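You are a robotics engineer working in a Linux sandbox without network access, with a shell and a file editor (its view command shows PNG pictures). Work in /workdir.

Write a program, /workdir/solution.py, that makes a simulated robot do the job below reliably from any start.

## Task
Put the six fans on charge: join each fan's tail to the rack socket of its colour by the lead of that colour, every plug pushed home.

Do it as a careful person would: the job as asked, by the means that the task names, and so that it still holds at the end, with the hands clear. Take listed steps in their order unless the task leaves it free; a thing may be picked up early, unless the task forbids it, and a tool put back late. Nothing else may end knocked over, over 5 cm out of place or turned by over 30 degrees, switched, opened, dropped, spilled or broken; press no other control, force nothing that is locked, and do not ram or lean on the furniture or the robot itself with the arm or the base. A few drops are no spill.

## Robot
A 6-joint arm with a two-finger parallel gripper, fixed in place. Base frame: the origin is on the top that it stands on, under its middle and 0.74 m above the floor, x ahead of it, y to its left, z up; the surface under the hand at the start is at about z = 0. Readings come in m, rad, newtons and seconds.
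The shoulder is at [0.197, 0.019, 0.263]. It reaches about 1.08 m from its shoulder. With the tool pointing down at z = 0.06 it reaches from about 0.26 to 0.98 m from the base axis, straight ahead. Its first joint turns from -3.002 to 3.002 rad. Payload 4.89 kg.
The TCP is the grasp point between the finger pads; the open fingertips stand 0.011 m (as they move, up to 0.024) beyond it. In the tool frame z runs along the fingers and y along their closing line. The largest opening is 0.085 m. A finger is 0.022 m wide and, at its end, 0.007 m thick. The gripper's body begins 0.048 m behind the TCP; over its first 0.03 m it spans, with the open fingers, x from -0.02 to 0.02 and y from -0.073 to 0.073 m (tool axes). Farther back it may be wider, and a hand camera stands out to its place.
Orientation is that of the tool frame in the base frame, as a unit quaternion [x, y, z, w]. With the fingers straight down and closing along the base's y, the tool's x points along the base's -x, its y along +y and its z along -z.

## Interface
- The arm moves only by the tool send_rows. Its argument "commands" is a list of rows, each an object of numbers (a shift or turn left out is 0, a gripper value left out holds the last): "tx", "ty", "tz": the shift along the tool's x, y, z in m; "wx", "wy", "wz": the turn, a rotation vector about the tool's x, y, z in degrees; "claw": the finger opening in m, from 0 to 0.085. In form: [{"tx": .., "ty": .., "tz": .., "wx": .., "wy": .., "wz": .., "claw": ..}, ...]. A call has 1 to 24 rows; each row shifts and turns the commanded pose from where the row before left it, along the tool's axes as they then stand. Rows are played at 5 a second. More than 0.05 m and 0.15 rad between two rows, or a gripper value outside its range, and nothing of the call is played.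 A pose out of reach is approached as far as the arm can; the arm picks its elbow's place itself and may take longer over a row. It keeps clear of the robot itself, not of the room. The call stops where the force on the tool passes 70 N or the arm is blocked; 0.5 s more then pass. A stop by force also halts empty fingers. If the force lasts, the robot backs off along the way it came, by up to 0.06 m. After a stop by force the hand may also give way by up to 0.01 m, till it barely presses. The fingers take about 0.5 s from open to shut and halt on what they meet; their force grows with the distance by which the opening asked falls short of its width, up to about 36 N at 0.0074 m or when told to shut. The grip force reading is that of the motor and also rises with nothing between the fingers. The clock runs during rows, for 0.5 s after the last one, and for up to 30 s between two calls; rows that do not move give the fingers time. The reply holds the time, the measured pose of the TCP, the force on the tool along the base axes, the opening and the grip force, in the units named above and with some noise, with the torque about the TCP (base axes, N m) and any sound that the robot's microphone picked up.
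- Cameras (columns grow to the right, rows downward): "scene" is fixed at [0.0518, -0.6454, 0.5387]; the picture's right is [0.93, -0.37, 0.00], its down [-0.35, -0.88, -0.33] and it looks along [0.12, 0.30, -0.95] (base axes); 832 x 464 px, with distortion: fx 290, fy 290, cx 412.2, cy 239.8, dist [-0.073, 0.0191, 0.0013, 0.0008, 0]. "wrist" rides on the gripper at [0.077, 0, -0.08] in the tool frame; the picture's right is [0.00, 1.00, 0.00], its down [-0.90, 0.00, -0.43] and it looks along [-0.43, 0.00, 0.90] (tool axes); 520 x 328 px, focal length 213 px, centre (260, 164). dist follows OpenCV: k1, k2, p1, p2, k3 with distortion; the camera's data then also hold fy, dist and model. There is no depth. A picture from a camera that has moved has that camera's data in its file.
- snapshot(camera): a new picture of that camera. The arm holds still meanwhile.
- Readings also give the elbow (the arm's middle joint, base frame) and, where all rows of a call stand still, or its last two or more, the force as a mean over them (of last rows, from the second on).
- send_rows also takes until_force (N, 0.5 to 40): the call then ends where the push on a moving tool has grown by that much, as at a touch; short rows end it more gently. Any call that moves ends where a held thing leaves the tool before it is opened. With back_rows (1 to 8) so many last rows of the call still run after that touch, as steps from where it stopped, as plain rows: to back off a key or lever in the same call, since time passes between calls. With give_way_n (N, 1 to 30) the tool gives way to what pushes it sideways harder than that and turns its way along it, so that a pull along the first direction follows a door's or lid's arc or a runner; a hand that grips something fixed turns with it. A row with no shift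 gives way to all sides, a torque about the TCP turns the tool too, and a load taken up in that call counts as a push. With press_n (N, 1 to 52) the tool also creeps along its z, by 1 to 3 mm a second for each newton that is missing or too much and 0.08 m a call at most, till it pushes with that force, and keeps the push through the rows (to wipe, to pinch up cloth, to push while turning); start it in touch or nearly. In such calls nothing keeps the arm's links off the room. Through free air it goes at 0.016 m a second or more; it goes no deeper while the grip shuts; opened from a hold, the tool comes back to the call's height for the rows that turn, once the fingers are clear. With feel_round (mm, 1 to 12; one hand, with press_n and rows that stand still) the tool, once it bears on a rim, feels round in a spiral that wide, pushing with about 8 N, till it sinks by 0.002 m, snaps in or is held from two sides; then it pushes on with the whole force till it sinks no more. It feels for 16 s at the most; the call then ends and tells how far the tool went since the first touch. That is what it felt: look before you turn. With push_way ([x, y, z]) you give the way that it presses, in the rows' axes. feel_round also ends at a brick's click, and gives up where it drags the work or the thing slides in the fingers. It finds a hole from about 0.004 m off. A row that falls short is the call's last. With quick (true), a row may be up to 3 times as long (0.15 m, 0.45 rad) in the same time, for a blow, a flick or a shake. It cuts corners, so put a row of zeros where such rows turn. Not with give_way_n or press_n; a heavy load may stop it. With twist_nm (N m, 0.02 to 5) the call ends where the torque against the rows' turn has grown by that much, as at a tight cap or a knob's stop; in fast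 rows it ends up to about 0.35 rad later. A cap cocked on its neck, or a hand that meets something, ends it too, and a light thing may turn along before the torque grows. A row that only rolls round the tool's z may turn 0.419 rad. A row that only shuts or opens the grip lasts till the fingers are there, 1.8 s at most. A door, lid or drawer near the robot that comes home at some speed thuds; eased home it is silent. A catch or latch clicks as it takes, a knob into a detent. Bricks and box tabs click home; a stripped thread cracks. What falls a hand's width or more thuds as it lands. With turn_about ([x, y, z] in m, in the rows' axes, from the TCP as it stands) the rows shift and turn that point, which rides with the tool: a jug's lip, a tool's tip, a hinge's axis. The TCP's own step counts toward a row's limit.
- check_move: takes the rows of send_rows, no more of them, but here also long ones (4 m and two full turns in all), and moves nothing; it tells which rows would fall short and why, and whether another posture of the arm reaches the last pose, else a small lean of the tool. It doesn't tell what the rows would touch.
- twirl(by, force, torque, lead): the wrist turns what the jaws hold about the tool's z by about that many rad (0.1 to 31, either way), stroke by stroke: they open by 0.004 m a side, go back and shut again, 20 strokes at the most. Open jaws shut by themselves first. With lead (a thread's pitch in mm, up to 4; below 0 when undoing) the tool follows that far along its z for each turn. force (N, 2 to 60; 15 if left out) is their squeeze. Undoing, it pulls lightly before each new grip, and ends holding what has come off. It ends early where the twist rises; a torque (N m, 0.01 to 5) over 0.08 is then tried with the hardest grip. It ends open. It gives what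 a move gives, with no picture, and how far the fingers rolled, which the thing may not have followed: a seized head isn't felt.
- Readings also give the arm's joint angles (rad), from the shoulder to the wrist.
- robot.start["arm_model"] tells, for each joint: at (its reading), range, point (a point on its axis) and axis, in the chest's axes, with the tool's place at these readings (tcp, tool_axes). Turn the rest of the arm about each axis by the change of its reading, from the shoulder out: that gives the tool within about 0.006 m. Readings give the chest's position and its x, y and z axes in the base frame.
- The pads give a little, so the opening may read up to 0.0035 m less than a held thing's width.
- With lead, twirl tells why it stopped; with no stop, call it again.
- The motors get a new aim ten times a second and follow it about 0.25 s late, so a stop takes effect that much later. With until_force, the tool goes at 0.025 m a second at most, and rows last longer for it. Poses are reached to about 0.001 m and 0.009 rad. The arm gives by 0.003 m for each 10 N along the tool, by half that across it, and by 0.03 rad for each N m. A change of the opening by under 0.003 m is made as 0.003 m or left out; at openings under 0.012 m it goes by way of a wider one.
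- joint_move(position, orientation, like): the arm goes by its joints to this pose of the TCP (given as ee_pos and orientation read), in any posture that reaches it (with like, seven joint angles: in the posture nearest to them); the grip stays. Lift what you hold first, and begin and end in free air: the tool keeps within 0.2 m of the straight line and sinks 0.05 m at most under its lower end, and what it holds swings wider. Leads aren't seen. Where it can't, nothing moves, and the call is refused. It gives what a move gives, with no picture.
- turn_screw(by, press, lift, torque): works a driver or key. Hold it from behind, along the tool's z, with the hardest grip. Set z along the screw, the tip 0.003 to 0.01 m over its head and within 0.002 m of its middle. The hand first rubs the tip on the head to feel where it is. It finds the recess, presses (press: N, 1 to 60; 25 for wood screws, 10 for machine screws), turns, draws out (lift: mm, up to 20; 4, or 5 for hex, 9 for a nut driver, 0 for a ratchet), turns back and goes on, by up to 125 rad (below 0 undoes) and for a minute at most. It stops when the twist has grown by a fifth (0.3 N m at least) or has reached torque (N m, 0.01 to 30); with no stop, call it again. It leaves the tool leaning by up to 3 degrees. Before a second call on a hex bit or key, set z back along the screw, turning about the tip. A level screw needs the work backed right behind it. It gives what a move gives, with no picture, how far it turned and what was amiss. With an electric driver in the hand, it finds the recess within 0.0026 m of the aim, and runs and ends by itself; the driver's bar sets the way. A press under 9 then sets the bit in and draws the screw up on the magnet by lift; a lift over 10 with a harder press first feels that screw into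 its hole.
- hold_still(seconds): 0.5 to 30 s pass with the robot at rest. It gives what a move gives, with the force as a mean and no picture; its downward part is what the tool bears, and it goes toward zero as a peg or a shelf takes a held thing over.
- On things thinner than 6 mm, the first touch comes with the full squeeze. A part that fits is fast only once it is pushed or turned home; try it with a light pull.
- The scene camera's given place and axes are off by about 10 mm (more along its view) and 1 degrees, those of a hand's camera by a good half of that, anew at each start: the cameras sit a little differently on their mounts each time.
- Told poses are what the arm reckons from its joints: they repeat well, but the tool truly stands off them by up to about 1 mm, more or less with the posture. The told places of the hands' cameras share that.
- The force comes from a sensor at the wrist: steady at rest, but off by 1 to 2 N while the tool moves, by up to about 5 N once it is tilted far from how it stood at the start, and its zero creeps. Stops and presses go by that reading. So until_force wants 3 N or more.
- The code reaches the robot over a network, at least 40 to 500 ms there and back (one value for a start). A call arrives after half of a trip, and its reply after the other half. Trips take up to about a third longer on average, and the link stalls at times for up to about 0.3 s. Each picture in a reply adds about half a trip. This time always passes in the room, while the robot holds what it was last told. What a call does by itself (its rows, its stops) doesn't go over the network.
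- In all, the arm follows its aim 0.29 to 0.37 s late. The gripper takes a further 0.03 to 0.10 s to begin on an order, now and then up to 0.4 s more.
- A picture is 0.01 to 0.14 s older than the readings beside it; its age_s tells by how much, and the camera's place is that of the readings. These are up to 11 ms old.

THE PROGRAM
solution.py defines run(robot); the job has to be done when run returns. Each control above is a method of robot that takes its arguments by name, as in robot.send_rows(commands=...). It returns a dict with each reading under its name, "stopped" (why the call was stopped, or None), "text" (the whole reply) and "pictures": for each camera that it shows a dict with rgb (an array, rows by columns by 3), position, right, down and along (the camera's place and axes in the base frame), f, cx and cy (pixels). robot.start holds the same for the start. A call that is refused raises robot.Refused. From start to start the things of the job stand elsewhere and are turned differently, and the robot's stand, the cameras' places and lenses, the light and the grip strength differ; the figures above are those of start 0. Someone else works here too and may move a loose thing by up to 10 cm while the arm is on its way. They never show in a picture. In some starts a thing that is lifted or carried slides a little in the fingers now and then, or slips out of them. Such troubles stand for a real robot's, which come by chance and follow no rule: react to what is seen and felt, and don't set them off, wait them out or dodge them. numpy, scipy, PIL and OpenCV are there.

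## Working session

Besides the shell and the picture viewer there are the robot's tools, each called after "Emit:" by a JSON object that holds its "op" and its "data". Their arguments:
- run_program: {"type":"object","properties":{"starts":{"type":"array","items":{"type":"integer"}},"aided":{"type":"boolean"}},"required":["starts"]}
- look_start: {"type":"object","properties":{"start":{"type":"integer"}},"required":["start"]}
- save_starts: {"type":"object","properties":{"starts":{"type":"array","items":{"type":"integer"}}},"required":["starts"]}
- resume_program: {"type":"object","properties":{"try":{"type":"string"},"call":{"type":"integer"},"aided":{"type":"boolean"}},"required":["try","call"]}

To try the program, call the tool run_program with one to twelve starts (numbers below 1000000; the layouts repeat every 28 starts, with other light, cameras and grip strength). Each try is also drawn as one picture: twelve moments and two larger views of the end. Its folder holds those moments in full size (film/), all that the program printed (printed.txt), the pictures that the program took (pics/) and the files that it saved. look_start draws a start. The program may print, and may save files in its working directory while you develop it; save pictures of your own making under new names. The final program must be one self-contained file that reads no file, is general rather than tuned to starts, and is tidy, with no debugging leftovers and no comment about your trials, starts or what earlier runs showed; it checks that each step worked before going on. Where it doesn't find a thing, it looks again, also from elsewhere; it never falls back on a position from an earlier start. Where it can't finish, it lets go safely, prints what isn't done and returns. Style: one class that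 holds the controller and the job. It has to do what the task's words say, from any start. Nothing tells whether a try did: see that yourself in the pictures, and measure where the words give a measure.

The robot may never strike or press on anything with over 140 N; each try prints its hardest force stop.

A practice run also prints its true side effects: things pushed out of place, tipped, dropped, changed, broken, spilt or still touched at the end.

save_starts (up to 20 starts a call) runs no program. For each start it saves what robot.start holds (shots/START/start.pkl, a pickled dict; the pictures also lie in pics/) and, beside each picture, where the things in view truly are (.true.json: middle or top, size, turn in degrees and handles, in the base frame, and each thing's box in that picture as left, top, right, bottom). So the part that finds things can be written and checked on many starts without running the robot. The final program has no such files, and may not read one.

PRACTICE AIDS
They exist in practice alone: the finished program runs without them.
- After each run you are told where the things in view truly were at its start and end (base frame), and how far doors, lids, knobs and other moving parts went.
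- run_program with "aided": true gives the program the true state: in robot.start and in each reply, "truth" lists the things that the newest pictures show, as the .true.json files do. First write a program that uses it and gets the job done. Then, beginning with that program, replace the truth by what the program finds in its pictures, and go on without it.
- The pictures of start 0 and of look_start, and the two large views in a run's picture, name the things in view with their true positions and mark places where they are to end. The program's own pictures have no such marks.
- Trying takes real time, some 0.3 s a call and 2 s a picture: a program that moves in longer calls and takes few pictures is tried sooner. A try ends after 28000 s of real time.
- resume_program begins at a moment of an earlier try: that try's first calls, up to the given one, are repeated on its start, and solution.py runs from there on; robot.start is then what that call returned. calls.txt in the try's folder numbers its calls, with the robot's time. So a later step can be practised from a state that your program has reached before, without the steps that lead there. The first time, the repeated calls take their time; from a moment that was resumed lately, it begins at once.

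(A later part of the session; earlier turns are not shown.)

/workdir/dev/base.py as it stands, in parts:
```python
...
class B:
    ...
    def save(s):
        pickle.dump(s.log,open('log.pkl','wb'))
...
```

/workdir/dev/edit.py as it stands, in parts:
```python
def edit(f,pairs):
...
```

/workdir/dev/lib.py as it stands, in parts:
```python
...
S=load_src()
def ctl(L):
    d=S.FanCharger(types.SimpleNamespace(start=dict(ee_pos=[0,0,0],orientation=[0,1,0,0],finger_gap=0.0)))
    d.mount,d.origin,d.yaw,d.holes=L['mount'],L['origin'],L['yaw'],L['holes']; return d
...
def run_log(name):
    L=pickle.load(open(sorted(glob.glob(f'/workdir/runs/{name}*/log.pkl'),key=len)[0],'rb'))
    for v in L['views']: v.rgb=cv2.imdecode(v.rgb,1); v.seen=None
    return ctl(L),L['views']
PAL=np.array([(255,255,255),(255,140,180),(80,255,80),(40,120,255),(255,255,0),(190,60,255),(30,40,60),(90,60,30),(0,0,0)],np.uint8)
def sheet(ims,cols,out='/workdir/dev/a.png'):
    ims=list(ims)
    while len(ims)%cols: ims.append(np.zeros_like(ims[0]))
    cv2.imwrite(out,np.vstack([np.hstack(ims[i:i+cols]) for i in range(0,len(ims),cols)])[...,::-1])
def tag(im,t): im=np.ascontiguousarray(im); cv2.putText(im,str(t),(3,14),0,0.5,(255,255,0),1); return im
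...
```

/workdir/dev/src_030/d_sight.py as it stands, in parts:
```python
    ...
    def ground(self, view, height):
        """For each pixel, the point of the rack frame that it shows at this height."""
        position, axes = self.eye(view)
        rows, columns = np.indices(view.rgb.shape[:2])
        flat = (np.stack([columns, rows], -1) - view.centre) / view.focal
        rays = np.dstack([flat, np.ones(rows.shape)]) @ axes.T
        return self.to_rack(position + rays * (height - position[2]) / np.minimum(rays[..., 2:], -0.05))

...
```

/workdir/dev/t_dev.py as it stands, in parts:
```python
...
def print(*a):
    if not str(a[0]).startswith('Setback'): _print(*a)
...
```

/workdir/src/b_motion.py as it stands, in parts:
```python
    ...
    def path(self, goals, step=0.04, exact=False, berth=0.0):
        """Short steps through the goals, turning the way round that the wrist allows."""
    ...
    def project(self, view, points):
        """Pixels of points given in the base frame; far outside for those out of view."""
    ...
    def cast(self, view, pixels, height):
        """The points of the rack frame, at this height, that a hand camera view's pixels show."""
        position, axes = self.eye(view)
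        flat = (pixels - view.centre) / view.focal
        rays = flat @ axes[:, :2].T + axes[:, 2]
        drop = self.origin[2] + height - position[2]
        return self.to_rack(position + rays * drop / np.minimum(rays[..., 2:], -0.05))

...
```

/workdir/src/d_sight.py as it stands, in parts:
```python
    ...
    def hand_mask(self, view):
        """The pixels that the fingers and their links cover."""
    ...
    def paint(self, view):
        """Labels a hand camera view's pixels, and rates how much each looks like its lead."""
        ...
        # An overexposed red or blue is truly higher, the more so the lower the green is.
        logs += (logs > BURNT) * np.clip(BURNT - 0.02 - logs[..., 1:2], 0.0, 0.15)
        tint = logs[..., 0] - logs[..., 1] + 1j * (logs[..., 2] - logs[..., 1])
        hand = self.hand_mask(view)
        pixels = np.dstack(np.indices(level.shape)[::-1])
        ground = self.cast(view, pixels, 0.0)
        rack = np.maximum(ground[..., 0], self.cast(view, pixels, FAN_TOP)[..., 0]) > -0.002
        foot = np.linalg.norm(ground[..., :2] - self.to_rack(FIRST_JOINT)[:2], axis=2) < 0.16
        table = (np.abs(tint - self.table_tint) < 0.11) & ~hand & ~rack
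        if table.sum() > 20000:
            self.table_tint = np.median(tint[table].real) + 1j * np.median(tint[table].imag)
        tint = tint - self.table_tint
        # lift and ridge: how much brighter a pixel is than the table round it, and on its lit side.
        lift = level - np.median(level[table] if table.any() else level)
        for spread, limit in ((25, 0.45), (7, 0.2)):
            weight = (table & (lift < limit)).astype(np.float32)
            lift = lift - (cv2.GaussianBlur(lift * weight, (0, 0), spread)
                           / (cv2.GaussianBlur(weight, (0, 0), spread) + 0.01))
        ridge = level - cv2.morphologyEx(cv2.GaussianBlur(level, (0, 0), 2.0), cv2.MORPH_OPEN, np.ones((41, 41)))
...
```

```bash
cd /workdir; head -60 runs/035_start1341/dev.txt | cut -c1-200; cat dev/v.py dev/lib.py
```

```text
  24 rack [ 0.3191 -0.5875  0.0008] 360.12 mount [-0.6, -6.5, -8.0] [ 0.49 -0.    0.56]
  32 STEP v11 lay_aside large white awk 0.00 covered  loose 12 home 0
  39 SETBACK the large white plug is not where it was expected
  48 STEP v14 lay_aside small blue awk 1.00 covered  loose 10 home 0
  56 SETBACK the small blue plug is not where it was expected
  64 STEP v17 lay_aside large green awk 1.00 covered  loose 12 home 0
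  71 SETBACK the large green plug is not where it was expected
  80 STEP v20 lay_aside large blue awk 1.00 covered  loose 10 home 0
  87 SETBACK the large blue plug is not where it was expected
  97 STEP v23 lay_aside large yellow awk 1.06 covered {'blue'} loose 10 home 0
 104 SETBACK the large yellow plug is not where it was expected
 112 STEP v26 lay_aside large purple awk 1.00 covered  loose 11 home 0
 120 SETBACK the large purple plug is not where it was expected
 129 STEP v29 lay_aside small white awk 1.00 covered {'blue'} loose 11 home 0
 136 SETBACK the small white plug is not where it was expected
 145 STEP v32 lay_aside small yellow awk 1.07 covered {'blue'} loose 10 home 0
 152 SETBACK the small yellow plug is not where it was expected
 160 STEP v35 lay_aside small green awk 1.00 covered  loose 11 home 0
 167 SETBACK the small green plug is not where it was expected
 176 STEP v38 lay_aside small pink awk 1.07 covered {'blue'} loose 11 home 0
 184 SETBACK the small pink plug is not where it was expected
 192 STEP v41 lay_aside large white awk 1.70 covered {'blue'} loose 10 home 0
 200  seen v42 [-100.2, 167.7, 4.5] 4 flat roll 0 cost 0.54 TRUE [-99.7, 168.7, 4.2] 4 90
 200  aside to [-160.0, 250.0, 4.0] 0
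 207  grip z 24.1 gap 0.018 43.5
 230 STEP v45 lay_aside large yellow awk 1.81 covered {'blue'} loose 10 home 0
 237  seen v46 [-126.1, -232.4, 5.1] 18 flat roll 0 cost 0.44 TRUE [-125.6, -231.2, 4.2] 18 90
 237  aside to [-210.0, 210.0, 4.0] -45
 244  grip z 24.1 gap 0.018 43.5
 246 DROP large yellow [-131.1, -233.6, 42.7]
 249 SETBACK the large yellow plug slipped out of the fingers
 258   LAG [-10.0, 150.0, 260.0] [-8.0, 150.4, 259.0] [-8.1, 150.1, 259.0] None 
 258 STEP v49 lay_aside large green awk 1.70 covered {'blue'} loose 11 home 0
 267   LAG [-6.7, -66.5, 118.0] [-8.6, -66.1, 117.7] [-7.2, -66.3, 118.0] None 
 267  seen v50 [-66.3, -57.9, 5.4] -8 flat roll -1 cost 0.49 TRUE [-66.2, -57.4, 4.2] -8 90
 267  aside to [-180.0, 260.0, 4.0] 0
 274  grip z 24.2 gap 0.018 43.6
 298 STEP v53 connect large blue awk 2.37 covered {'white'} loose 10 home 0
 298 fold True
 310   impassable to [-378.5, 421.5, 118.0]
 310   impassable to [-378.5, 421.5, 118.0]
 310   impassable to [-378.5, 421.5, 118.0]
 310   impassable to [-378.5, 421.5, 118.0]
 310   impassable to [-378.5, 421.5, 118.0]
 314   SHORT [-378.5, 421.5, 118.0] [-250.3, 282.6, 178.8] [-250.2, 282.6, 178.7] None [-2.0, 0.187, 0.0, 2.103, -0.848, -1.571, 0.59]
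 320  seen v56 [-96.7, 75.7, 4.5] 7 flat roll 0 cost 0.44 TRUE [-95.9, 75.7, 4.2] 7 90
 320   impassable to [-169.3, 242.9, 255.0]
 320  aside to [-200.0, 290.0, 4.0] 0
 328  grip z 23.9 gap 0.018 44.2
 344 fold False
 356 STEP v59 untangle small pink awk 1.70 covered {'green', 'purple', 'blue'} loose 10 home 0
 356  aside to [-180.0, 250.0, 4.0] -45
 367 SETBACK a finger came down on something
 376 STEP v61 lay_aside small purple awk 2.20 covered {'green', 'purple', 'blue'} loose 11 home 0
 384 SETBACK the small purple plug is not where it was expected
 393 STEP v64 untangle small purple awk 0.70 covered {'green', 'blue'} loose 10 home 0
 393  aside to [-150.0, 250.0, 4.0] -45
 402 SETBACK a finger came down on something
 410 STEP v66 connect large green awk 3.90 covered {'green', 'purple'} loose 10 home 0
 418  seen v67 [-184.9, 276.5, 5.3] 23 flat roll 1 cost 0.31 TRUE [-184.5, 276.9, 5.2] 23 86
from lib import *
# v.py run cols scale i j k...
d,V=run_log(sys.argv[1]); sc=float(sys.argv[3])
sheet([tag(cv2.resize(V[int(i)].rgb,None,fx=sc,fy=sc,interpolation=cv2.INTER_AREA if sc<1 else cv2.INTER_CUBIC),i) for i in sys.argv[4:]],int(sys.argv[2]))
import pickle,glob,json,types,numpy as np,cv2,sys
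def load_src():
    ns={}
    exec(''.join(open(f).read() for f in sorted(glob.glob('/workdir/src/[a-y]_*.py'))),ns); return types.SimpleNamespace(**ns)
S=load_src()
def ctl(L):
    d=S.FanCharger(types.SimpleNamespace(start=dict(ee_pos=[0,0,0],orientation=[0,1,0,0],finger_gap=0.0)))
    d.mount,d.origin,d.yaw,d.holes=L['mount'],L['origin'],L['yaw'],L['holes']; return d
def data(s):
    L=pickle.load(open(f'/workdir/runs/011_start{s}/log.pkl','rb')); return ctl(L),L['views'][L['n']:],L
def truths(L):
    T={}
    for v in L['views']:
        for x in v.truth or []:
            if x['name'].endswith('plug'):
                k,c,_=x['name'].split(); T[c,k]=x
    return T
def run_log(name):
    L=pickle.load(open(sorted(glob.glob(f'/workdir/runs/{name}*/log.pkl'),key=len)[0],'rb'))
    for v in L['views']: v.rgb=cv2.imdecode(v.rgb,1); v.seen=None
    return ctl(L),L['views']
PAL=np.array([(255,255,255),(255,140,180),(80,255,80),(40,120,255),(255,255,0),(190,60,255),(30,40,60),(90,60,30),(0,0,0)],np.uint8)
def sheet(ims,cols,out='/workdir/dev/a.png'):
    ims=list(ims)
    while len(ims)%cols: ims.append(np.zeros_like(ims[0]))
    cv2.imwrite(out,np.vstack([np.hstack(ims[i:i+cols]) for i in range(0,len(ims),cols)])[...,::-1])
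def tag(im,t): im=np.ascontiguousarray(im); cv2.putText(im,str(t),(3,14),0,0.5,(255,255,0),1); return im
def replay(d,V,i):
    "runs the survey on views i-1, i"
    it=iter(V[i-1:i+1]); d.look=lambda:next(it); d.fold=lambda f:None; d.travel=lambda *a,**k:True
    d.reading=dict(d.reading,**{'joint angles':[0,0,0,0,0,1,0]}); d.home=V[i].home; d.survey()
```

```bash
cd /workdir; cat dev/lab.py; cd dev; cat > x.py <<'E'
from lib import *
d,V=run_log('035_start1341')
ims=[]
for i in (10,11,12,15):
    v=V[i]; s=d.paint(v); print(i,d.table_tint,np.bincount(s.labels.ravel(),minlength=9))
    ims+=[tag(v.rgb.copy(),i),PAL[s.labels]]
sheet(ims,2)
E
python3 x.py
```

```text
from lib import *
ims=[]
for a in sys.argv[1:]:
    r,i=a.split(':'); d,V=run_log('02[2-9]_start'+r+'/' if 0 else sorted(x.split('/')[-1] for x in glob.glob('/workdir/runs/*_start'+r) if glob.glob(x+'/log.pkl'))[-1]); v=V[int(i)]; s=d.paint(v); ims+=[tag(v.rgb[:200],a),PAL[s.labels][:200]]
sheet([np.vstack(ims[i:i+2]) for i in range(0,len(ims),2)],3)
10 (-0.19+0.15j) [  424   385   664  1004   782   533 13019 96342 57407]
11 (-0.19+0.15j) [  562   552   704 10176   785   658 11807 69737 75579]
12 (-0.19+0.15j) [ 1754  1241  2364  2402     0   582  6544 82971 72702]
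15 (-0.19+0.15j) [ 1757  1195  2542  2560     0  2245  6690 81508 72063]
```

View /workdir/dev/a.png

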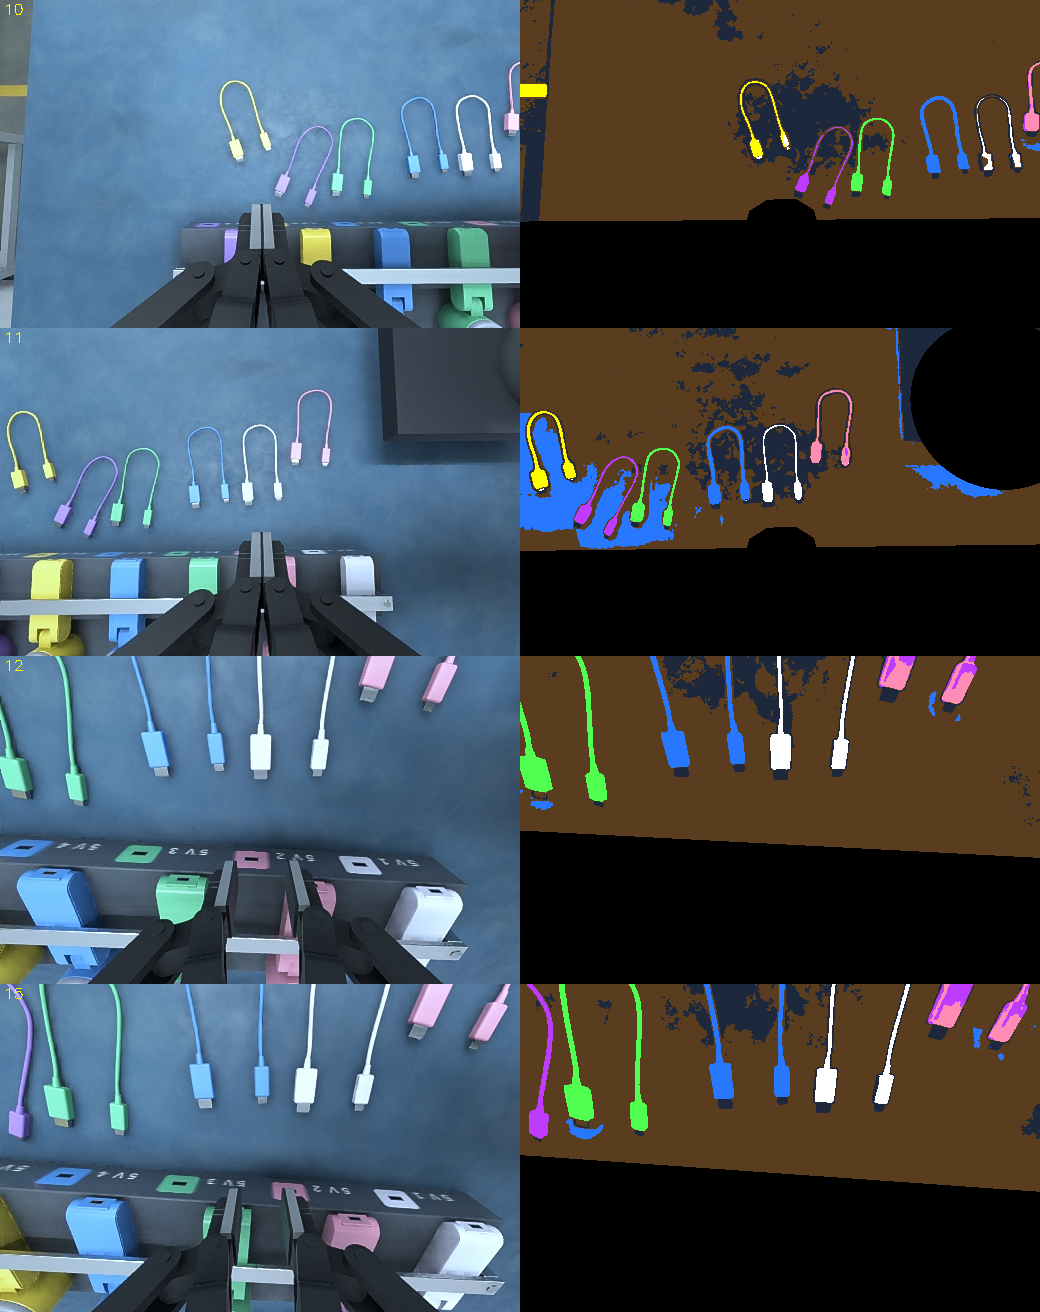

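```bash
cd /workdir; ls shots | head -50 | tr '\n' ' '; echo; ls shots/0 shots/0/pics; cat dev/col2.py | head -50; cat dev/bench.py; ls -d runs/*/log.pkl | wc -l; df -h . | tail -1
```

```text
0 1 10 11 12 13 14 15 16 17 18 19 2 20 21 22 23 24 25 26 27 3 4 5 6 7 8 9 
shots/0:
pics
start.pkl

shots/0/pics:
000_scene.json
000_scene.png
000_scene.true.json
000_wrist.json
000_wrist.png
000_wrist.true.json
from lib import *
W=900
img=np.full((W,2*W,3),30,np.uint8)
col=dict(white=(255,255,255),pink=(180,150,255),green=(100,255,100),blue=(255,150,50),yellow=(0,255,255),purple=(255,80,200))
def put(u,v,b,c):
    x=(u*400+W/2).astype(int);y=(W/2-v*400).astype(int);ok=(x>=0)&(x<W)&(y>=0)&(y<W); img[y[ok],x[ok]]=c
    x=(np.hypot(u,v)*600+W).astype(int);y=(W*0.7-b*400).astype(int);ok=(x<2*W)&(y>=0)&(y<W); img[y[ok],x[ok]]=c
for s in (5,7,12,15,20,26):
    d,V,L=data(s);T=truths(L); print(s,len(T),end=' ')
    for v in V:
        f=np.log(cv2.GaussianBlur(v.rgb.astype(np.float32),(0,0),0.7)+6)
        u,w=f[...,0]-f[...,1],f[...,2]-f[...,1]
        tu,tw=np.median(u[:170]),np.median(w[:170]); print('(%.2f %.2f)'%(tu,tw),end='')
        bg=np.log(cv2.medianBlur(v.rgb.max(2),61).astype(np.float32)+6); b=f.max(2)-bg
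        r=np.random.randint(0,170,600),np.random.randint(0,520,600)
        put(u[r]-tu,w[r]-tw,b[r],(110,110,110))
        for (c,k),x in T.items():
            a=np.radians(x['yaw']+90);P=np.array(x['centre'])+np.array([[i*S.heading(a)+j*S.heading(a+1.57)+(0,0,0.002) for i in np.linspace(-.01,.01,8)] for j in np.linspace(-.004,.004,4)]).reshape(-1,3)
            p=np.round(d.project(v,P)).astype(int)
            if p.min()<0 or p[:,0].max()>519 or p[:,1].max()>190: continue
            r=p[:,1],p[:,0];put(u[r]-tu,w[r]-tw,b[r],col[c])
    print()
cv2.line(img,(W//2,0),(W//2,W),(60,60,60));cv2.line(img,(0,W//2),(W,W//2),(60,60,60));cv2.line(img,(W,int(W*.7)),(2*W,int(W*.7)),(60,60,60))
cv2.imwrite('a.png',img)
# find_plugs against truth on logged views; bench.py TAG [runs...]
import os; os.environ['OMP_NUM_THREADS']=os.environ['OPENBLAS_NUM_THREADS']='1'
from lib import *
from multiprocessing import Pool
cv2.setNumThreads(1)
def one(r):
    d,V=run_log(r); out=[]; n=0
    for i,v in enumerate(V):
        if i<10 or not v.on_hand or v.held or not v.truth or v.gap>0.06: continue
        s=d.paint(v); d.home=v.home; hand=s.labels==8; close=v.gap>0.01
        T={}
        for x in v.truth:
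            if x['name'].endswith('plug'): k,c,_=x['name'].split(); T[c,k]=x
        for c in S.COLOURS:
            kinds=[k for k in S.BODY if (c,k) not in v.home]; want={}
            for k in kinds:
                if (c,k) not in T: continue
                p=np.array(T[c,k]['centre']); u=d.project(v,p); a,b=int(round(u[1])),int(round(u[0])); m=28 if close else 14
                if p[2]<0.012 and m<a<328-m and m<b<520-m and not hand[a-m:a+m,b-m:b+m].any(): want[k]=T[c,k]
            if not kinds or not (want or (c in('white','blue','pink') and (s.labels==S.COLOURS.index(c)).sum()>30)): continue
            F=d.find_plugs(v,c,kinds)
            for k in kinds:
                f=F.get(k); e=None; other=None
                if f is not None:
                    near=min(T,key=lambda q:np.linalg.norm(d.to_rack(T[q]['centre'])[:2]-f.place[:2]))
                    if near!=(c,k) and np.linalg.norm(d.to_rack(T[near]['centre'])[:2]-f.place[:2])<0.012: other=near
                if f is not None and (c,k) in T:
                    x=T[c,k]; y=np.radians(x['yaw']+90)-d.yaw; o=(f.place-d.to_rack(x['centre']))@S.turn(S.UP*y)
                    e=(o[0]*1e3,o[1]*1e3,np.degrees(S.wrap(f.yaw-y)))
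                if k in want or f is not None: out.append((r,i,close,c,k,k in want,f and f.cost,e,other))
        v.seen=None
    return out
def report(R):
    for close in (True,False):
        print('close' if close else 'survey')
        for c in S.COLOURS:
            x=[q for q in R if q[2]==close and q[3]==c]; w=[q for q in x if q[5]]
            good=[q for q in w if q[7] and np.hypot(*q[7][:2])<8 and abs(q[7][2])<25]
            E=np.abs([q[7] for q in good]) if good else np.zeros((1,3))
            bad=[q for q in w if q not in good]
            print(f' {c:6} n {len(w):3} missed {sum(q[6] is None for q in w):2} wrong {sum(q[6] is not None for q in bad):2} othercolour {sum(bool(q[8]) and q[8][0]!=c for q in x):2} phantom {sum(not q[5] and not q[8] and (q[7] is None or np.hypot(*q[7][:2])>15) for q in x):2} med',np.median(E,0).round(1),'p98',np.percentile(E,98,0).round(1),'cost p50/98',np.percentile([q[6] for q in good] or [0],[50,98]).round(2),[f'{q[0][9:]}:{q[1]}' for q in bad][:5])
if __name__=='__main__':
    runs=sys.argv[2:] or ['026_start234','027_start528','026_start58','023_start20','026_start147','027_start266','023_start3','027_start469','026_start29','027_start382','022_start12','027_start411']
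    R=sum(Pool(2).map(one,runs,1),[]); pickle.dump(R,open(f'/tmp/B_{sys.argv[1]}.pkl','wb')); report(R)
71
/dev/vda        252G  4.4G   77G   6% /
```

Emit:
{"op": "save_starts", "data": {"starts": [3000,3001,3002,3003,3004,3005,3006,3007,3008,3009,3010,3011,3012,3013,3014,3015,3016,3017,3018,3019]}}

```text
shots/3000: start.pkl, pics/000_scene.true.json, pics/000_wrist.true.json
shots/3001: start.pkl, pics/000_scene.true.json, pics/000_wrist.true.json
shots/3002: start.pkl, pics/000_scene.true.json, pics/000_wrist.true.json
shots/3003: start.pkl, pics/000_scene.true.json, pics/000_wrist.true.json
shots/3004: start.pkl, pics/000_scene.true.json, pics/000_wrist.true.json
shots/3005: start.pkl, pics/000_scene.true.json, pics/000_wrist.true.json
shots/3006: start.pkl, pics/000_scene.true.json, pics/000_wrist.true.json
shots/3007: start.pkl, pics/000_scene.true.json, pics/000_wrist.true.json
shots/3008: start.pkl, pics/000_scene.true.json, pics/000_wrist.true.json
shots/3009: start.pkl, pics/000_scene.true.json, pics/000_wrist.true.json
shots/3010: start.pkl, pics/000_scene.true.json, pics/000_wrist.true.json
shots/3011: start.pkl, pics/000_scene.true.json, pics/000_wrist.true.json
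shots/3012: start.pkl, pics/000_scene.true.json, pics/000_wrist.true.json
shots/3013: start.pkl, pics/000_scene.true.json, pics/000_wrist.true.json
shots/3014: start.pkl, pics/000_scene.true.json, pics/000_wrist.true.json
shots/3015: start.pkl, pics/000_scene.true.json, pics/000_wrist.true.json
shots/3016: start.pkl, pics/000_scene.true.json, pics/000_wrist.true.json
shots/3017: start.pkl, pics/000_scene.true.json, pics/000_wrist.true.json
shots/3018: start.pkl, pics/000_scene.true.json, pics/000_wrist.true.json
shots/3019: start.pkl, pics/000_scene.true.json, pics/000_wrist.true.json
```

```bash
cd /workdir/dev; cat > tints.py <<'E'
# table and lead tints in the first survey pictures of each logged start
from lib import *
out={}
for f in sorted(glob.glob('/workdir/runs/0[2-9]*/log.pkl')):
    r=f.split('/')[-2]; s=int(r.split('start')[1])
    try: L=pickle.load(open(f,'rb'))
    except Exception: continue
    d=ctl(L); V=L['views']
    idx=[i for i,v in enumerate(V[:30]) if v.on_hand and v.gap<0.06 and v.truth and not v.held]
    if len(idx)<2: continue
    rec=[]
    for i in idx[:5]:
        v=V[i]; v.rgb=cv2.imdecode(v.rgb,1) if v.rgb.ndim<3 else v.rgb
        lg=np.log(cv2.GaussianBlur(v.rgb.astype(np.float32),(0,0),0.6)+6); t=lg[...,0]-lg[...,1]+1j*(lg[...,2]-lg[...,1])
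        g=d.cast(v,np.dstack(np.indices(t.shape)[::-1]),0.0); m=(g[...,0]<-0.01)&(g[...,0]>-0.3)&(np.abs(g[...,1])<0.3)&~d.hand_mask(v)
        tt=np.median(t[m].real)+1j*np.median(t[m].imag); cols={}
        for x in v.truth:
            if x['name'].endswith('plug') and x['name'].startswith('large'):
                c=x['name'].split()[1]; p=np.round(d.project(v,np.array(x['centre'])+(0,0,0.004))).astype(int)
                if 5<p[0]<515 and 5<p[1]<320 and m[p[1],p[0]]: cols[c]=(t[p[1]-1:p[1]+2,p[0]-1:p[0]+2].mean(),v.rgb[p[1]-1:p[1]+2,p[0]-1:p[0]+2].mean((0,1)))
        rec.append((tt,np.median(v.rgb[m],0),np.percentile(np.abs(t[m]-tt),[50,85]),cols))
    out[s]=(r,rec)
pickle.dump(out,open('/tmp/tints.pkl','wb'))
for s,(r,rec) in sorted(out.items(),key=lambda q:q[1][1][0][0].real):
    tt=rec[0][0]; C={}
    for a in rec:
        for c,(t,rgb) in a[3].items(): C.setdefault(c,[]).append(t-a[0])
    print('%5d tab %5.2f %5.2f rgb %s spread %.2f %.2f |'%(s,tt.real,tt.imag,rec[0][1].astype(int),*rec[0][2]),' '.join('%s %5.2f %5.2f'%(c[:2],np.mean(C[c]).real,np.mean(C[c]).imag) for c in S.COLOURS if c in C))
E
python3 tints.py
```

```text
 1341 tab -0.34  0.23 rgb [103 146 186] spread 0.03 0.08 | wh  0.28 -0.23 pi  0.42 -0.10 gr -0.20 -0.37 bl -0.11 -0.02 ye  0.28 -0.51 pu  0.41  0.22
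 1187 tab -0.27  0.21 rgb [107 141 176] spread 0.02 0.06 | wh  0.24 -0.20 pi  0.27 -0.18 gr -0.11 -0.27 bl -0.15 -0.01 ye  0.26 -0.31
  324 tab -0.25  0.19 rgb [ 70  91 111] spread 0.03 0.07 | wh  0.20 -0.17 pi  0.47 -0.04 gr -0.20 -0.38 bl -0.15  0.13
 1302 tab -0.24  0.19 rgb [ 87 111 135] spread 0.03 0.07 | wh  0.23 -0.17 pi  0.50 -0.04 gr -0.22 -0.40 bl -0.14  0.13 ye  0.29 -0.80
  353 tab -0.24  0.17 rgb [ 75  97 116] spread 0.03 0.07 | wh  0.23 -0.14 pi  0.56 -0.03 gr -0.24 -0.40 bl -0.17  0.17 ye  0.27 -0.77
 1125 tab -0.24  0.18 rgb [ 96 124 150] spread 0.02 0.06 | wh  0.24 -0.18 pi  0.39 -0.07 gr -0.20 -0.38 bl -0.13  0.08 ye  0.24 -0.76
 1150 tab -0.22  0.20 rgb [ 86 109 135] spread 0.03 0.08 | wh  0.22 -0.18 gr -0.21 -0.39 bl -0.13  0.11 ye  0.27 -0.72
   20 tab -0.22  0.16 rgb [ 97 122 146] spread 0.02 0.07 | wh  0.22 -0.14 pi  0.43 -0.04 gr -0.22 -0.39 bl -0.17  0.13 ye  0.22 -0.67
   58 tab -0.22  0.16 rgb [105 132 157] spread 0.03 0.07 | wh  0.22 -0.17 gr -0.18 -0.36 bl -0.11  0.07 ye  0.22 -0.52
  440 tab -0.22  0.15 rgb [100 126 148] spread 0.03 0.07 | wh  0.21 -0.14 pi  0.48 -0.02 gr -0.20 -0.36 bl -0.19  0.12 ye  0.22 -0.68
 1314 tab -0.22  0.17 rgb [ 88 112 134] spread 0.02 0.06 | wh  0.22 -0.17 gr -0.23 -0.40 bl -0.17  0.16 ye  0.28 -0.76
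 1300 tab -0.22  0.15 rgb [ 83 105 122] spread 0.03 0.07 | wh  0.21 -0.12 gr -0.26 -0.41 bl -0.19  0.18 ye  0.29 -0.82
 1090 tab -0.22  0.16 rgb [ 84 107 127] spread 0.02 0.06 | wh  0.22 -0.14 gr -0.23 -0.40 bl -0.18  0.18 ye  0.29 -0.79
  295 tab -0.22  0.18 rgb [ 75  94 113] spread 0.03 0.07 | wh  0.21 -0.15 pi  0.51 -0.04 gr -0.24 -0.40 bl -0.19  0.17
  411 tab -0.21  0.17 rgb [ 87 109 130] spread 0.02 0.07 | wh  0.20 -0.14 pi  0.51 -0.03 gr -0.23 -0.39 bl -0.19  0.18 ye  0.22 -0.62 pu  0.38  0.20
   88 tab -0.21  0.18 rgb [ 93 116 140] spread 0.03 0.07 | wh  0.20 -0.16 pi  0.50 -0.03 gr -0.22 -0.40 bl -0.16  0.15
   23 tab -0.21  0.17 rgb [ 93 115 138] spread 0.02 0.07 | wh  0.20 -0.17 pi  0.43 -0.04 gr -0.22 -0.40 bl -0.17  0.14 ye  0.21 -0.80
   29 tab -0.20  0.11 rgb [ 93 115 129] spread 0.03 0.07 | wh  0.22 -0.19 gr -0.20 -0.37 bl -0.10  0.06
   11 tab -0.20  0.14 rgb [ 93 115 133] spread 0.02 0.06 | wh  0.21 -0.12 gr -0.22 -0.39 bl -0.17  0.16 ye  0.22 -0.68 pu  0.39  0.22
   13 tab -0.20  0.16 rgb [ 76  95 113] spread 0.02 0.07 | wh  0.21 -0.12 pi  0.51 -0.03 gr -0.23 -0.39 bl -0.18  0.19 ye  0.29 -0.79
 1301 tab -0.20  0.18 rgb [64 79 96] spread 0.03 0.07 | wh  0.20 -0.12 pi  0.51 -0.03 gr -0.24 -0.40 bl -0.19  0.19 ye  0.29 -0.81
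 1020 tab -0.20  0.19 rgb [ 98 120 147] spread 0.03 0.07 | wh  0.19 -0.19 gr -0.22 -0.39 bl -0.17  0.11 ye  0.23 -0.76
   27 tab -0.20  0.14 rgb [ 95 117 136] spread 0.02 0.06 | wh  0.22 -0.16 pi  0.40 -0.06 gr -0.21 -0.38 bl -0.13  0.11
  205 tab -0.19  0.13 rgb [ 79  97 111] spread 0.03 0.06 | wh  0.20 -0.11 pi  0.51 -0.02 gr -0.20 -0.39 bl -0.15  0.17
  498 tab -0.19  0.19 rgb [ 77  94 115] spread 0.03 0.08 | wh  0.20 -0.12 pi  0.54 -0.02 gr -0.23 -0.40 bl -0.18  0.18 ye  0.29 -0.86
    7 tab -0.19  0.18 rgb [ 94 115 138] spread 0.03 0.08 | wh  0.20 -0.19 pi  0.37 -0.08 gr -0.18 -0.35 bl -0.08  0.03
 1330 tab -0.19  0.14 rgb [ 84 102 117] spread 0.03 0.07 | wh  0.20 -0.13 pi  0.49 -0.04 gr -0.22 -0.39 bl -0.15  0.15 ye  0.26 -0.76
  266 tab -0.19  0.13 rgb [ 90 110 125] spread 0.03 0.07 | wh  0.17 -0.12 pi  0.46 -0.03 gr -0.23 -0.39 bl -0.16  0.17 ye  0.24 -0.75
  234 tab -0.19  0.14 rgb [122 149 171] spread 0.03 0.08 | wh  0.18 -0.13 gr -0.12 -0.29 bl -0.10 -0.00 ye  0.18 -0.47
  469 tab -0.19  0.17 rgb [ 88 107 128] spread 0.03 0.08 | wh  0.19 -0.13 pi  0.52 -0.03 gr -0.20 -0.38 bl -0.17  0.16 ye  0.22 -0.69 pu  0.38  0.21
    0 tab -0.19  0.12 rgb [ 93 113 128] spread 0.03 0.06 | wh  0.19 -0.10 pi  0.53 -0.02 gr -0.23 -0.39 bl -0.19  0.19
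    8 tab -0.18  0.15 rgb [ 86 104 121] spread 0.02 0.07 | wh  0.20 -0.15 pi  0.44 -0.04 gr -0.22 -0.39 bl -0.16  0.16 ye  0.25 -0.71
    5 tab -0.18  0.15 rgb [ 89 108 126] spread 0.02 0.07 | wh  0.20 -0.15 pi  0.43 -0.05 gr -0.20 -0.38 bl -0.14  0.13 ye  0.26 -0.75
  176 tab -0.18  0.16 rgb [ 90 108 128] spread 0.02 0.07 | wh  0.18 -0.15 pi  0.45 -0.03 gr -0.23 -0.39 bl -0.18  0.18 ye  0.25 -0.74
 1316 tab -0.17  0.12 rgb [ 90 107 121] spread 0.02 0.07 | wh  0.18 -0.10 pi  0.41 -0.02 gr -0.22 -0.38 bl -0.17  0.16
 1051 tab -0.17  0.10 rgb [71 86 95] spread 0.03 0.07 | wh  0.20 -0.09 pi  0.51 -0.03 gr -0.23 -0.39 bl -0.18  0.20
 1243 tab -0.17  0.15 rgb [ 90 107 125] spread 0.02 0.06 | wh  0.21 -0.10 gr -0.23 -0.40 bl -0.17  0.18 ye  0.22 -0.70
  382 tab -0.17  0.18 rgb [ 86 102 124] spread 0.02 0.06 | wh  0.20 -0.14 pi  0.54 -0.03 gr -0.24 -0.40 bl -0.17  0.17
   12 tab -0.16  0.15 rgb [ 76  90 104] spread 0.02 0.07 | wh  0.19 -0.11 gr -0.23 -0.39 bl -0.19  0.19 ye  0.28 -0.86
 1305 tab -0.16  0.09 rgb [101 121 133] spread 0.03 0.09 | wh  0.17 -0.11 pi  0.47 -0.03 gr -0.20 -0.36 bl -0.16  0.16 ye  0.18 -0.55
   26 tab -0.16  0.10 rgb [ 95 112 125] spread 0.02 0.07 | wh  0.17 -0.12 gr -0.21 -0.38 bl -0.15  0.16 ye  0.22 -0.64
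 1357 tab -0.16  0.12 rgb [ 98 116 133] spread 0.02 0.07 | wh  0.15 -0.12 pi  0.43 -0.03 gr -0.22 -0.39 bl -0.19  0.19 ye  0.22 -0.73
 1227 tab -0.15  0.14 rgb [ 91 106 123] spread 0.03 0.11 | wh  0.16 -0.13 pi  0.48 -0.03 gr -0.20 -0.38 bl -0.16  0.17 ye  0.19 -0.63
 1311 tab -0.14  0.10 rgb [103 119 133] spread 0.03 0.10 | wh  0.14 -0.10 pi  0.38 -0.03 gr -0.23 -0.39 bl -0.18  0.18 ye  0.15 -0.65
 1015 tab -0.14  0.08 rgb [ 86 100 109] spread 0.02 0.07 | wh  0.17 -0.08 pi  0.46 -0.03 gr -0.22 -0.39 bl -0.14  0.18
  118 tab -0.14  0.05 rgb [105 121 127] spread 0.03 0.08 | wh  0.15 -0.08 gr -0.23 -0.39 bl -0.17  0.18 ye  0.14 -0.62
  147 tab -0.12  0.10 rgb [ 88 101 112] spread 0.02 0.07 | wh  0.15 -0.10 pi  0.41 -0.03 gr -0.21 -0.39 bl -0.13  0.16
 1005 tab -0.12  0.14 rgb [100 112 130] spread 0.03 0.08 | wh  0.12 -0.13 pi  0.29 -0.04 gr -0.23 -0.39 bl -0.13  0.13 ye  0.13 -0.65
 1323 tab -0.11  0.11 rgb [117 131 148] spread 0.02 0.08 | wh  0.11 -0.11 pi  0.30 -0.03 gr -0.21 -0.37 bl -0.13  0.11
    3 tab -0.11  0.13 rgb [102 114 130] spread 0.02 0.06 | wh  0.13 -0.12 gr -0.23 -0.15 bl -0.17  0.17 ye  0.14 -0.70
  528 tab -0.08  0.10 rgb [110 120 132] spread 0.03 0.07 | wh  0.09 -0.10 pi  0.35 -0.04 gr -0.24 -0.40 bl -0.13  0.13 ye  0.10 -0.76
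```

```bash
cd /workdir; cat dev/edit.py; python3 - <<'E'
import sys; sys.path.insert(0,'dev')
from edit import edit
edit('src/d_sight.py',[("""        table = (np.abs(tint - self.table_tint) < 0.11) & ~hand & ~rack
""","""        if self.table_tint is None:
            table = ~hand & ~rack & ~foot & (np.abs(ground[..., :2]).max(2) < 0.35)
        else:
            table = ~hand & ~rack & (np.abs(tint - self.table_tint) < 0.11)
"""),("        if table.sum() > 20000:\n","        if self.table_tint is None or table.sum() > 20000:\n")])
E
grep -n "table_tint" src/*
```

```text
def edit(f,pairs):
    f='/workdir/'+f; s=open(f).read()
    for a,b in pairs:
        if isinstance(a,tuple):
            i=s.index(a[0]); j=s.index(a[1],i) if a[1] else len(s); s=s[:i]+b+s[j:]
        else:
            assert s.count(a)==1,(f,a,s.count(a)); s=s.replace(a,b)
    open(f,'w').write(s)
src/a_head.py:113:        self.table_tint = -0.19 + 0.15j
src/d_sight.py:59:        if self.table_tint is None:
src/d_sight.py:62:            table = ~hand & ~rack & (np.abs(tint - self.table_tint) < 0.11)
src/d_sight.py:63:        if self.table_tint is None or table.sum() > 20000:
src/d_sight.py:64:            self.table_tint = np.median(tint[table].real) + 1j * np.median(tint[table].imag)
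src/d_sight.py:65:        tint = tint - self.table_tint
```

Emit:
{"op": "save_starts", "data": {"starts": [3020,3021,3022,3023,3024,3025,3026,3027,3028,3029,3030,3031,3032,3033,3034,3035,3036,3037,3038,3039]}}

```text
shots/3020: start.pkl, pics/000_scene.true.json, pics/000_wrist.true.json
shots/3021: start.pkl, pics/000_scene.true.json, pics/000_wrist.true.json
shots/3022: start.pkl, pics/000_scene.true.json, pics/000_wrist.true.json
shots/3023: start.pkl, pics/000_scene.true.json, pics/000_wrist.true.json
shots/3024: start.pkl, pics/000_scene.true.json, pics/000_wrist.true.json
shots/3025: start.pkl, pics/000_scene.true.json, pics/000_wrist.true.json
shots/3026: start.pkl, pics/000_scene.true.json, pics/000_wrist.true.json
shots/3027: start.pkl, pics/000_scene.true.json, pics/000_wrist.true.json
shots/3028: start.pkl, pics/000_scene.true.json, pics/000_wrist.true.json
shots/3029: start.pkl, pics/000_scene.true.json, pics/000_wrist.true.json
shots/3030: start.pkl, pics/000_scene.true.json, pics/000_wrist.true.json
shots/3031: start.pkl, pics/000_scene.true.json, pics/000_wrist.true.json
shots/3032: start.pkl, pics/000_scene.true.json, pics/000_wrist.true.json
shots/3033: start.pkl, pics/000_scene.true.json, pics/000_wrist.true.json
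shots/3034: start.pkl, pics/000_scene.true.json, pics/000_wrist.true.json
shots/3035: start.pkl, pics/000_scene.true.json, pics/000_wrist.true.json
shots/3036: start.pkl, pics/000_scene.true.json, pics/000_wrist.true.json
shots/3037: start.pkl, pics/000_scene.true.json, pics/000_wrist.true.json
shots/3038: start.pkl, pics/000_scene.true.json, pics/000_wrist.true.json
shots/3039: start.pkl, pics/000_scene.true.json, pics/000_wrist.true.json
```

Emit:
{"op": "save_starts", "data": {"starts": [3040,3041,3042,3043,3044,3045,3046,3047,3048,3049,3050,3051,3052,3053,3054,3055,3056,3057,3058,3059]}}

```text
shots/3040: start.pkl, pics/000_scene.true.json, pics/000_wrist.true.json
shots/3041: start.pkl, pics/000_scene.true.json, pics/000_wrist.true.json
shots/3042: start.pkl, pics/000_scene.true.json, pics/000_wrist.true.json
shots/3043: start.pkl, pics/000_scene.true.json, pics/000_wrist.true.json
shots/3044: start.pkl, pics/000_scene.true.json, pics/000_wrist.true.json
shots/3045: start.pkl, pics/000_scene.true.json, pics/000_wrist.true.json
shots/3046: start.pkl, pics/000_scene.true.json, pics/000_wrist.true.json
shots/3047: start.pkl, pics/000_scene.true.json, pics/000_wrist.true.json
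shots/3048: start.pkl, pics/000_scene.true.json, pics/000_wrist.true.json
shots/3049: start.pkl, pics/000_scene.true.json, pics/000_wrist.true.json
shots/3050: start.pkl, pics/000_scene.true.json, pics/000_wrist.true.json
shots/3051: start.pkl, pics/000_scene.true.json, pics/000_wrist.true.json
shots/3052: start.pkl, pics/000_scene.true.json, pics/000_wrist.true.json
shots/3053: start.pkl, pics/000_scene.true.json, pics/000_wrist.true.json
shots/3054: start.pkl, pics/000_scene.true.json, pics/000_wrist.true.json
shots/3055: start.pkl, pics/000_scene.true.json, pics/000_wrist.true.json
shots/3056: start.pkl, pics/000_scene.true.json, pics/000_wrist.true.json
shots/3057: start.pkl, pics/000_scene.true.json, pics/000_wrist.true.json
shots/3058: start.pkl, pics/000_scene.true.json, pics/000_wrist.true.json
shots/3059: start.pkl, pics/000_scene.true.json, pics/000_wrist.true.json
```

Emit:
{"op": "save_starts", "data": {"starts": [3060,3061,3062,3063,3064,3065,3066,3067,3068,3069,3070,3071,3072,3073,3074,3075,3076,3077,3078,3079]}}

```text
shots/3060: start.pkl, pics/000_scene.true.json, pics/000_wrist.true.json
shots/3061: start.pkl, pics/000_scene.true.json, pics/000_wrist.true.json
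shots/3062: start.pkl, pics/000_scene.true.json, pics/000_wrist.true.json
shots/3063: start.pkl, pics/000_scene.true.json, pics/000_wrist.true.json
shots/3064: start.pkl, pics/000_scene.true.json, pics/000_wrist.true.json
shots/3065: start.pkl, pics/000_scene.true.json, pics/000_wrist.true.json
shots/3066: start.pkl, pics/000_scene.true.json, pics/000_wrist.true.json
shots/3067: start.pkl, pics/000_scene.true.json, pics/000_wrist.true.json
shots/3068: start.pkl, pics/000_scene.true.json, pics/000_wrist.true.json
shots/3069: start.pkl, pics/000_scene.true.json, pics/000_wrist.true.json
shots/3070: start.pkl, pics/000_scene.true.json, pics/000_wrist.true.json
shots/3071: start.pkl, pics/000_scene.true.json, pics/000_wrist.true.json
shots/3072: start.pkl, pics/000_scene.true.json, pics/000_wrist.true.json
shots/3073: start.pkl, pics/000_scene.true.json, pics/000_wrist.true.json
shots/3074: start.pkl, pics/000_scene.true.json, pics/000_wrist.true.json
shots/3075: start.pkl, pics/000_scene.true.json, pics/000_wrist.true.json
shots/3076: start.pkl, pics/000_scene.true.json, pics/000_wrist.true.json
shots/3077: start.pkl, pics/000_scene.true.json, pics/000_wrist.true.json
shots/3078: start.pkl, pics/000_scene.true.json, pics/000_wrist.true.json
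shots/3079: start.pkl, pics/000_scene.true.json, pics/000_wrist.true.json
```

Emit:
{"op": "save_starts", "data": {"starts": [3080,3081,3082,3083,3084,3085,3086,3087,3088,3089,3090,3091,3092,3093,3094,3095,3096,3097,3098,3099]}}

```text
shots/3080: start.pkl, pics/000_scene.true.json, pics/000_wrist.true.json
shots/3081: start.pkl, pics/000_scene.true.json, pics/000_wrist.true.json
shots/3082: start.pkl, pics/000_scene.true.json, pics/000_wrist.true.json
shots/3083: start.pkl, pics/000_scene.true.json, pics/000_wrist.true.json
shots/3084: start.pkl, pics/000_scene.true.json, pics/000_wrist.true.json
shots/3085: start.pkl, pics/000_scene.true.json, pics/000_wrist.true.json
shots/3086: start.pkl, pics/000_scene.true.json, pics/000_wrist.true.json
shots/3087: start.pkl, pics/000_scene.true.json, pics/000_wrist.true.json
shots/3088: start.pkl, pics/000_scene.true.json, pics/000_wrist.true.json
shots/3089: start.pkl, pics/000_scene.true.json, pics/000_wrist.true.json
shots/3090: start.pkl, pics/000_scene.true.json, pics/000_wrist.true.json
shots/3091: start.pkl, pics/000_scene.true.json, pics/000_wrist.true.json
shots/3092: start.pkl, pics/000_scene.true.json, pics/000_wrist.true.json
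shots/3093: start.pkl, pics/000_scene.true.json, pics/000_wrist.true.json
shots/3094: start.pkl, pics/000_scene.true.json, pics/000_wrist.true.json
shots/3095: start.pkl, pics/000_scene.true.json, pics/000_wrist.true.json
shots/3096: start.pkl, pics/000_scene.true.json, pics/000_wrist.true.json
shots/3097: start.pkl, pics/000_scene.true.json, pics/000_wrist.true.json
shots/3098: start.pkl, pics/000_scene.true.json, pics/000_wrist.true.json
shots/3099: start.pkl, pics/000_scene.true.json, pics/000_wrist.true.json
```

Emit:
{"op": "save_starts", "data": {"starts": [3100,3101,3102,3103,3104,3105,3106,3107,3108,3109,3110,3111,3112,3113,3114,3115,3116,3117,3118,3119]}}

```text
shots/3100: start.pkl, pics/000_scene.true.json, pics/000_wrist.true.json
shots/3101: start.pkl, pics/000_scene.true.json, pics/000_wrist.true.json
shots/3102: start.pkl, pics/000_scene.true.json, pics/000_wrist.true.json
shots/3103: start.pkl, pics/000_scene.true.json, pics/000_wrist.true.json
shots/3104: start.pkl, pics/000_scene.true.json, pics/000_wrist.true.json
shots/3105: start.pkl, pics/000_scene.true.json, pics/000_wrist.true.json
shots/3106: start.pkl, pics/000_scene.true.json, pics/000_wrist.true.json
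shots/3107: start.pkl, pics/000_scene.true.json, pics/000_wrist.true.json
shots/3108: start.pkl, pics/000_scene.true.json, pics/000_wrist.true.json
shots/3109: start.pkl, pics/000_scene.true.json, pics/000_wrist.true.json
shots/3110: start.pkl, pics/000_scene.true.json, pics/000_wrist.true.json
shots/3111: start.pkl, pics/000_scene.true.json, pics/000_wrist.true.json
shots/3112: start.pkl, pics/000_scene.true.json, pics/000_wrist.true.json
shots/3113: start.pkl, pics/000_scene.true.json, pics/000_wrist.true.json
shots/3114: start.pkl, pics/000_scene.true.json, pics/000_wrist.true.json
shots/3115: start.pkl, pics/000_scene.true.json, pics/000_wrist.true.json
shots/3116: start.pkl, pics/000_scene.true.json, pics/000_wrist.true.json
shots/3117: start.pkl, pics/000_scene.true.json, pics/000_wrist.true.json
shots/3118: start.pkl, pics/000_scene.true.json, pics/000_wrist.true.json
shots/3119: start.pkl, pics/000_scene.true.json, pics/000_wrist.true.json
```

Emit:
{"op": "save_starts", "data": {"starts": [3120,3121,3122,3123,3124,3125,3126,3127,3128,3129,3130,3131,3132,3133,3134,3135,3136,3137,3138,3139]}}

```text
shots/3120: start.pkl, pics/000_scene.true.json, pics/000_wrist.true.json
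shots/3121: start.pkl, pics/000_scene.true.json, pics/000_wrist.true.json
shots/3122: start.pkl, pics/000_scene.true.json, pics/000_wrist.true.json
shots/3123: start.pkl, pics/000_scene.true.json, pics/000_wrist.true.json
shots/3124: start.pkl, pics/000_scene.true.json, pics/000_wrist.true.json
shots/3125: start.pkl, pics/000_scene.true.json, pics/000_wrist.true.json
shots/3126: start.pkl, pics/000_scene.true.json, pics/000_wrist.true.json
shots/3127: start.pkl, pics/000_scene.true.json, pics/000_wrist.true.json
shots/3128: start.pkl, pics/000_scene.true.json, pics/000_wrist.true.json
shots/3129: start.pkl, pics/000_scene.true.json, pics/000_wrist.true.json
shots/3130: start.pkl, pics/000_scene.true.json, pics/000_wrist.true.json
shots/3131: start.pkl, pics/000_scene.true.json, pics/000_wrist.true.json
shots/3132: start.pkl, pics/000_scene.true.json, pics/000_wrist.true.json
shots/3133: start.pkl, pics/000_scene.true.json, pics/000_wrist.true.json
shots/3134: start.pkl, pics/000_scene.true.json, pics/000_wrist.true.json
shots/3135: start.pkl, pics/000_scene.true.json, pics/000_wrist.true.json
shots/3136: start.pkl, pics/000_scene.true.json, pics/000_wrist.true.json
shots/3137: start.pkl, pics/000_scene.true.json, pics/000_wrist.true.json
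shots/3138: start.pkl, pics/000_scene.true.json, pics/000_wrist.true.json
shots/3139: start.pkl, pics/000_scene.true.json, pics/000_wrist.true.json
```

```bash
cd /workdir; sed -i 's/        self.table_tint = -0.19 + 0.15j/        self.table_tint = None         # as the hand camera shows it/' src/a_head.py; cd dev; cat > light.py <<'E'
from lib import *
import os
R=[]
for s in sorted(map(int,os.listdir('/workdir/shots'))):
    st=pickle.load(open(f'/workdir/shots/{s}/start.pkl','rb')); rgb=st['pictures']['wrist']['rgb']
    lg=np.log(cv2.GaussianBlur(rgb.astype(np.float32),(0,0),0.6)+6); t=lg[...,0]-lg[...,1]+1j*(lg[...,2]-lg[...,1])
    m=(np.abs(t-(-0.2+0.15j))<0.25)&(rgb.max(2)>55); m[200:]=False
    for r in (0.12,0.08,0.06):
        tt=np.median(t[m].real)+1j*np.median(t[m].imag); m=(np.abs(t-tt)<r)&(rgb.max(2)>55); m[200:]=False
    g=rgb.astype(np.float32).mean(2); hp=g-cv2.GaussianBlur(g,(0,0),1.5)
    gx=np.hypot(cv2.Sobel(g,-1,1,0),cv2.Sobel(g,-1,0,1)); gb=cv2.GaussianBlur(g,(0,0),1.5); gy=np.hypot(cv2.Sobel(gb,-1,1,0),cv2.Sobel(gb,-1,0,1))
    R.append((s,tt.real,tt.imag,np.median(rgb.max(2)[m]),np.median(np.abs(hp[m])),np.percentile(gx,99.5)/np.percentile(gy,99.5),m.sum(),(rgb.max(2)>=254).mean()))
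R=np.array(R); np.save('/tmp/light.npy',R)
for j,n in enumerate(('re','im','level','grain','sharp','n','burnt'),1):
    o=np.argsort(R[:,j]); print(n,np.percentile(R[:,j],[5,50,95]).round(2),'low',[(int(R[i,0]),int(R[i,0])%28,round(R[i,j],2)) for i in o[:5]],'high',[(int(R[i,0]),int(R[i,0])%28,round(R[i,j],2)) for i in o[::-1][:5]])
E
python3 light.py | sed 's/np.float64//g'
```

```text
re [-0.26 -0.19 -0.12] low [(3109, 1, (-0.3)), (3092, 12, (-0.29)), (3043, 19, (-0.27)), (3016, 20, (-0.27)), (3084, 4, (-0.27))] high [(3114, 6, (-0.0)), (3087, 7, (-0.01)), (3138, 2, (-0.02)), (3000, 4, (-0.03)), (24, 24, (-0.03))]
im [0.08 0.16 0.23] low [(3083, 3, (-0.04)), (3000, 4, (-0.02)), (16, 16, (0.0)), (24, 24, (0.01)), (3114, 6, (0.01))] high [(3119, 11, (0.25)), (3135, 27, (0.25)), (3043, 19, (0.24)), (3042, 18, (0.24)), (3072, 20, (0.24))]
level [ 88.35 115.5  148.65] low [(3011, 15, (71.0)), (3122, 14, (73.0)), (3012, 16, (75.0)), (3090, 10, (80.0)), (3039, 15, (82.0))] high [(3045, 21, (178.0)), (3121, 13, (163.0)), (3044, 20, (161.0)), (15, 15, (161.0)), (3019, 23, (157.0))]
grain [0.49 0.81 1.4 ] low [(3125, 17, (0.41)), (3017, 21, (0.42)), (19, 19, (0.43)), (4, 4, (0.44)), (3139, 3, (0.44))] high [(3087, 7, (1.89)), (3022, 26, (1.8)), (3078, 26, (1.52)), (0, 0, (1.5)), (3044, 20, (1.49))]
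sharp [1.63 2.01 2.46] low [(6, 6, (1.54)), (3017, 21, (1.55)), (3077, 25, (1.58)), (3022, 26, (1.58)), (3125, 17, (1.6))] high [(3107, 27, (2.89)), (3102, 22, (2.67)), (3100, 20, (2.64)), (3003, 7, (2.62)), (18, 18, (2.61))]
n [30294.65 51954.   82223.85] low [(3022, 26, (2914.0)), (3118, 10, (16017.0)), (3030, 6, (18512.0)), (3105, 25, (18880.0)), (3048, 24, (19162.0))] high [(3107, 27, (94127.0)), (23, 23, (92451.0)), (3001, 5, (91669.0)), (3077, 25, (90721.0)), (3113, 5, (90481.0))]
burnt [0.   0.   0.05] low [(1, 1, (0.0)), (7, 7, (0.0)), (11, 11, (0.0)), (8, 8, (0.0)), (26, 26, (0.0))] high [(3067, 15, (0.07)), (3135, 27, (0.07)), (3081, 1, (0.07)), (3085, 5, (0.06)), (3064, 12, (0.06))]
```

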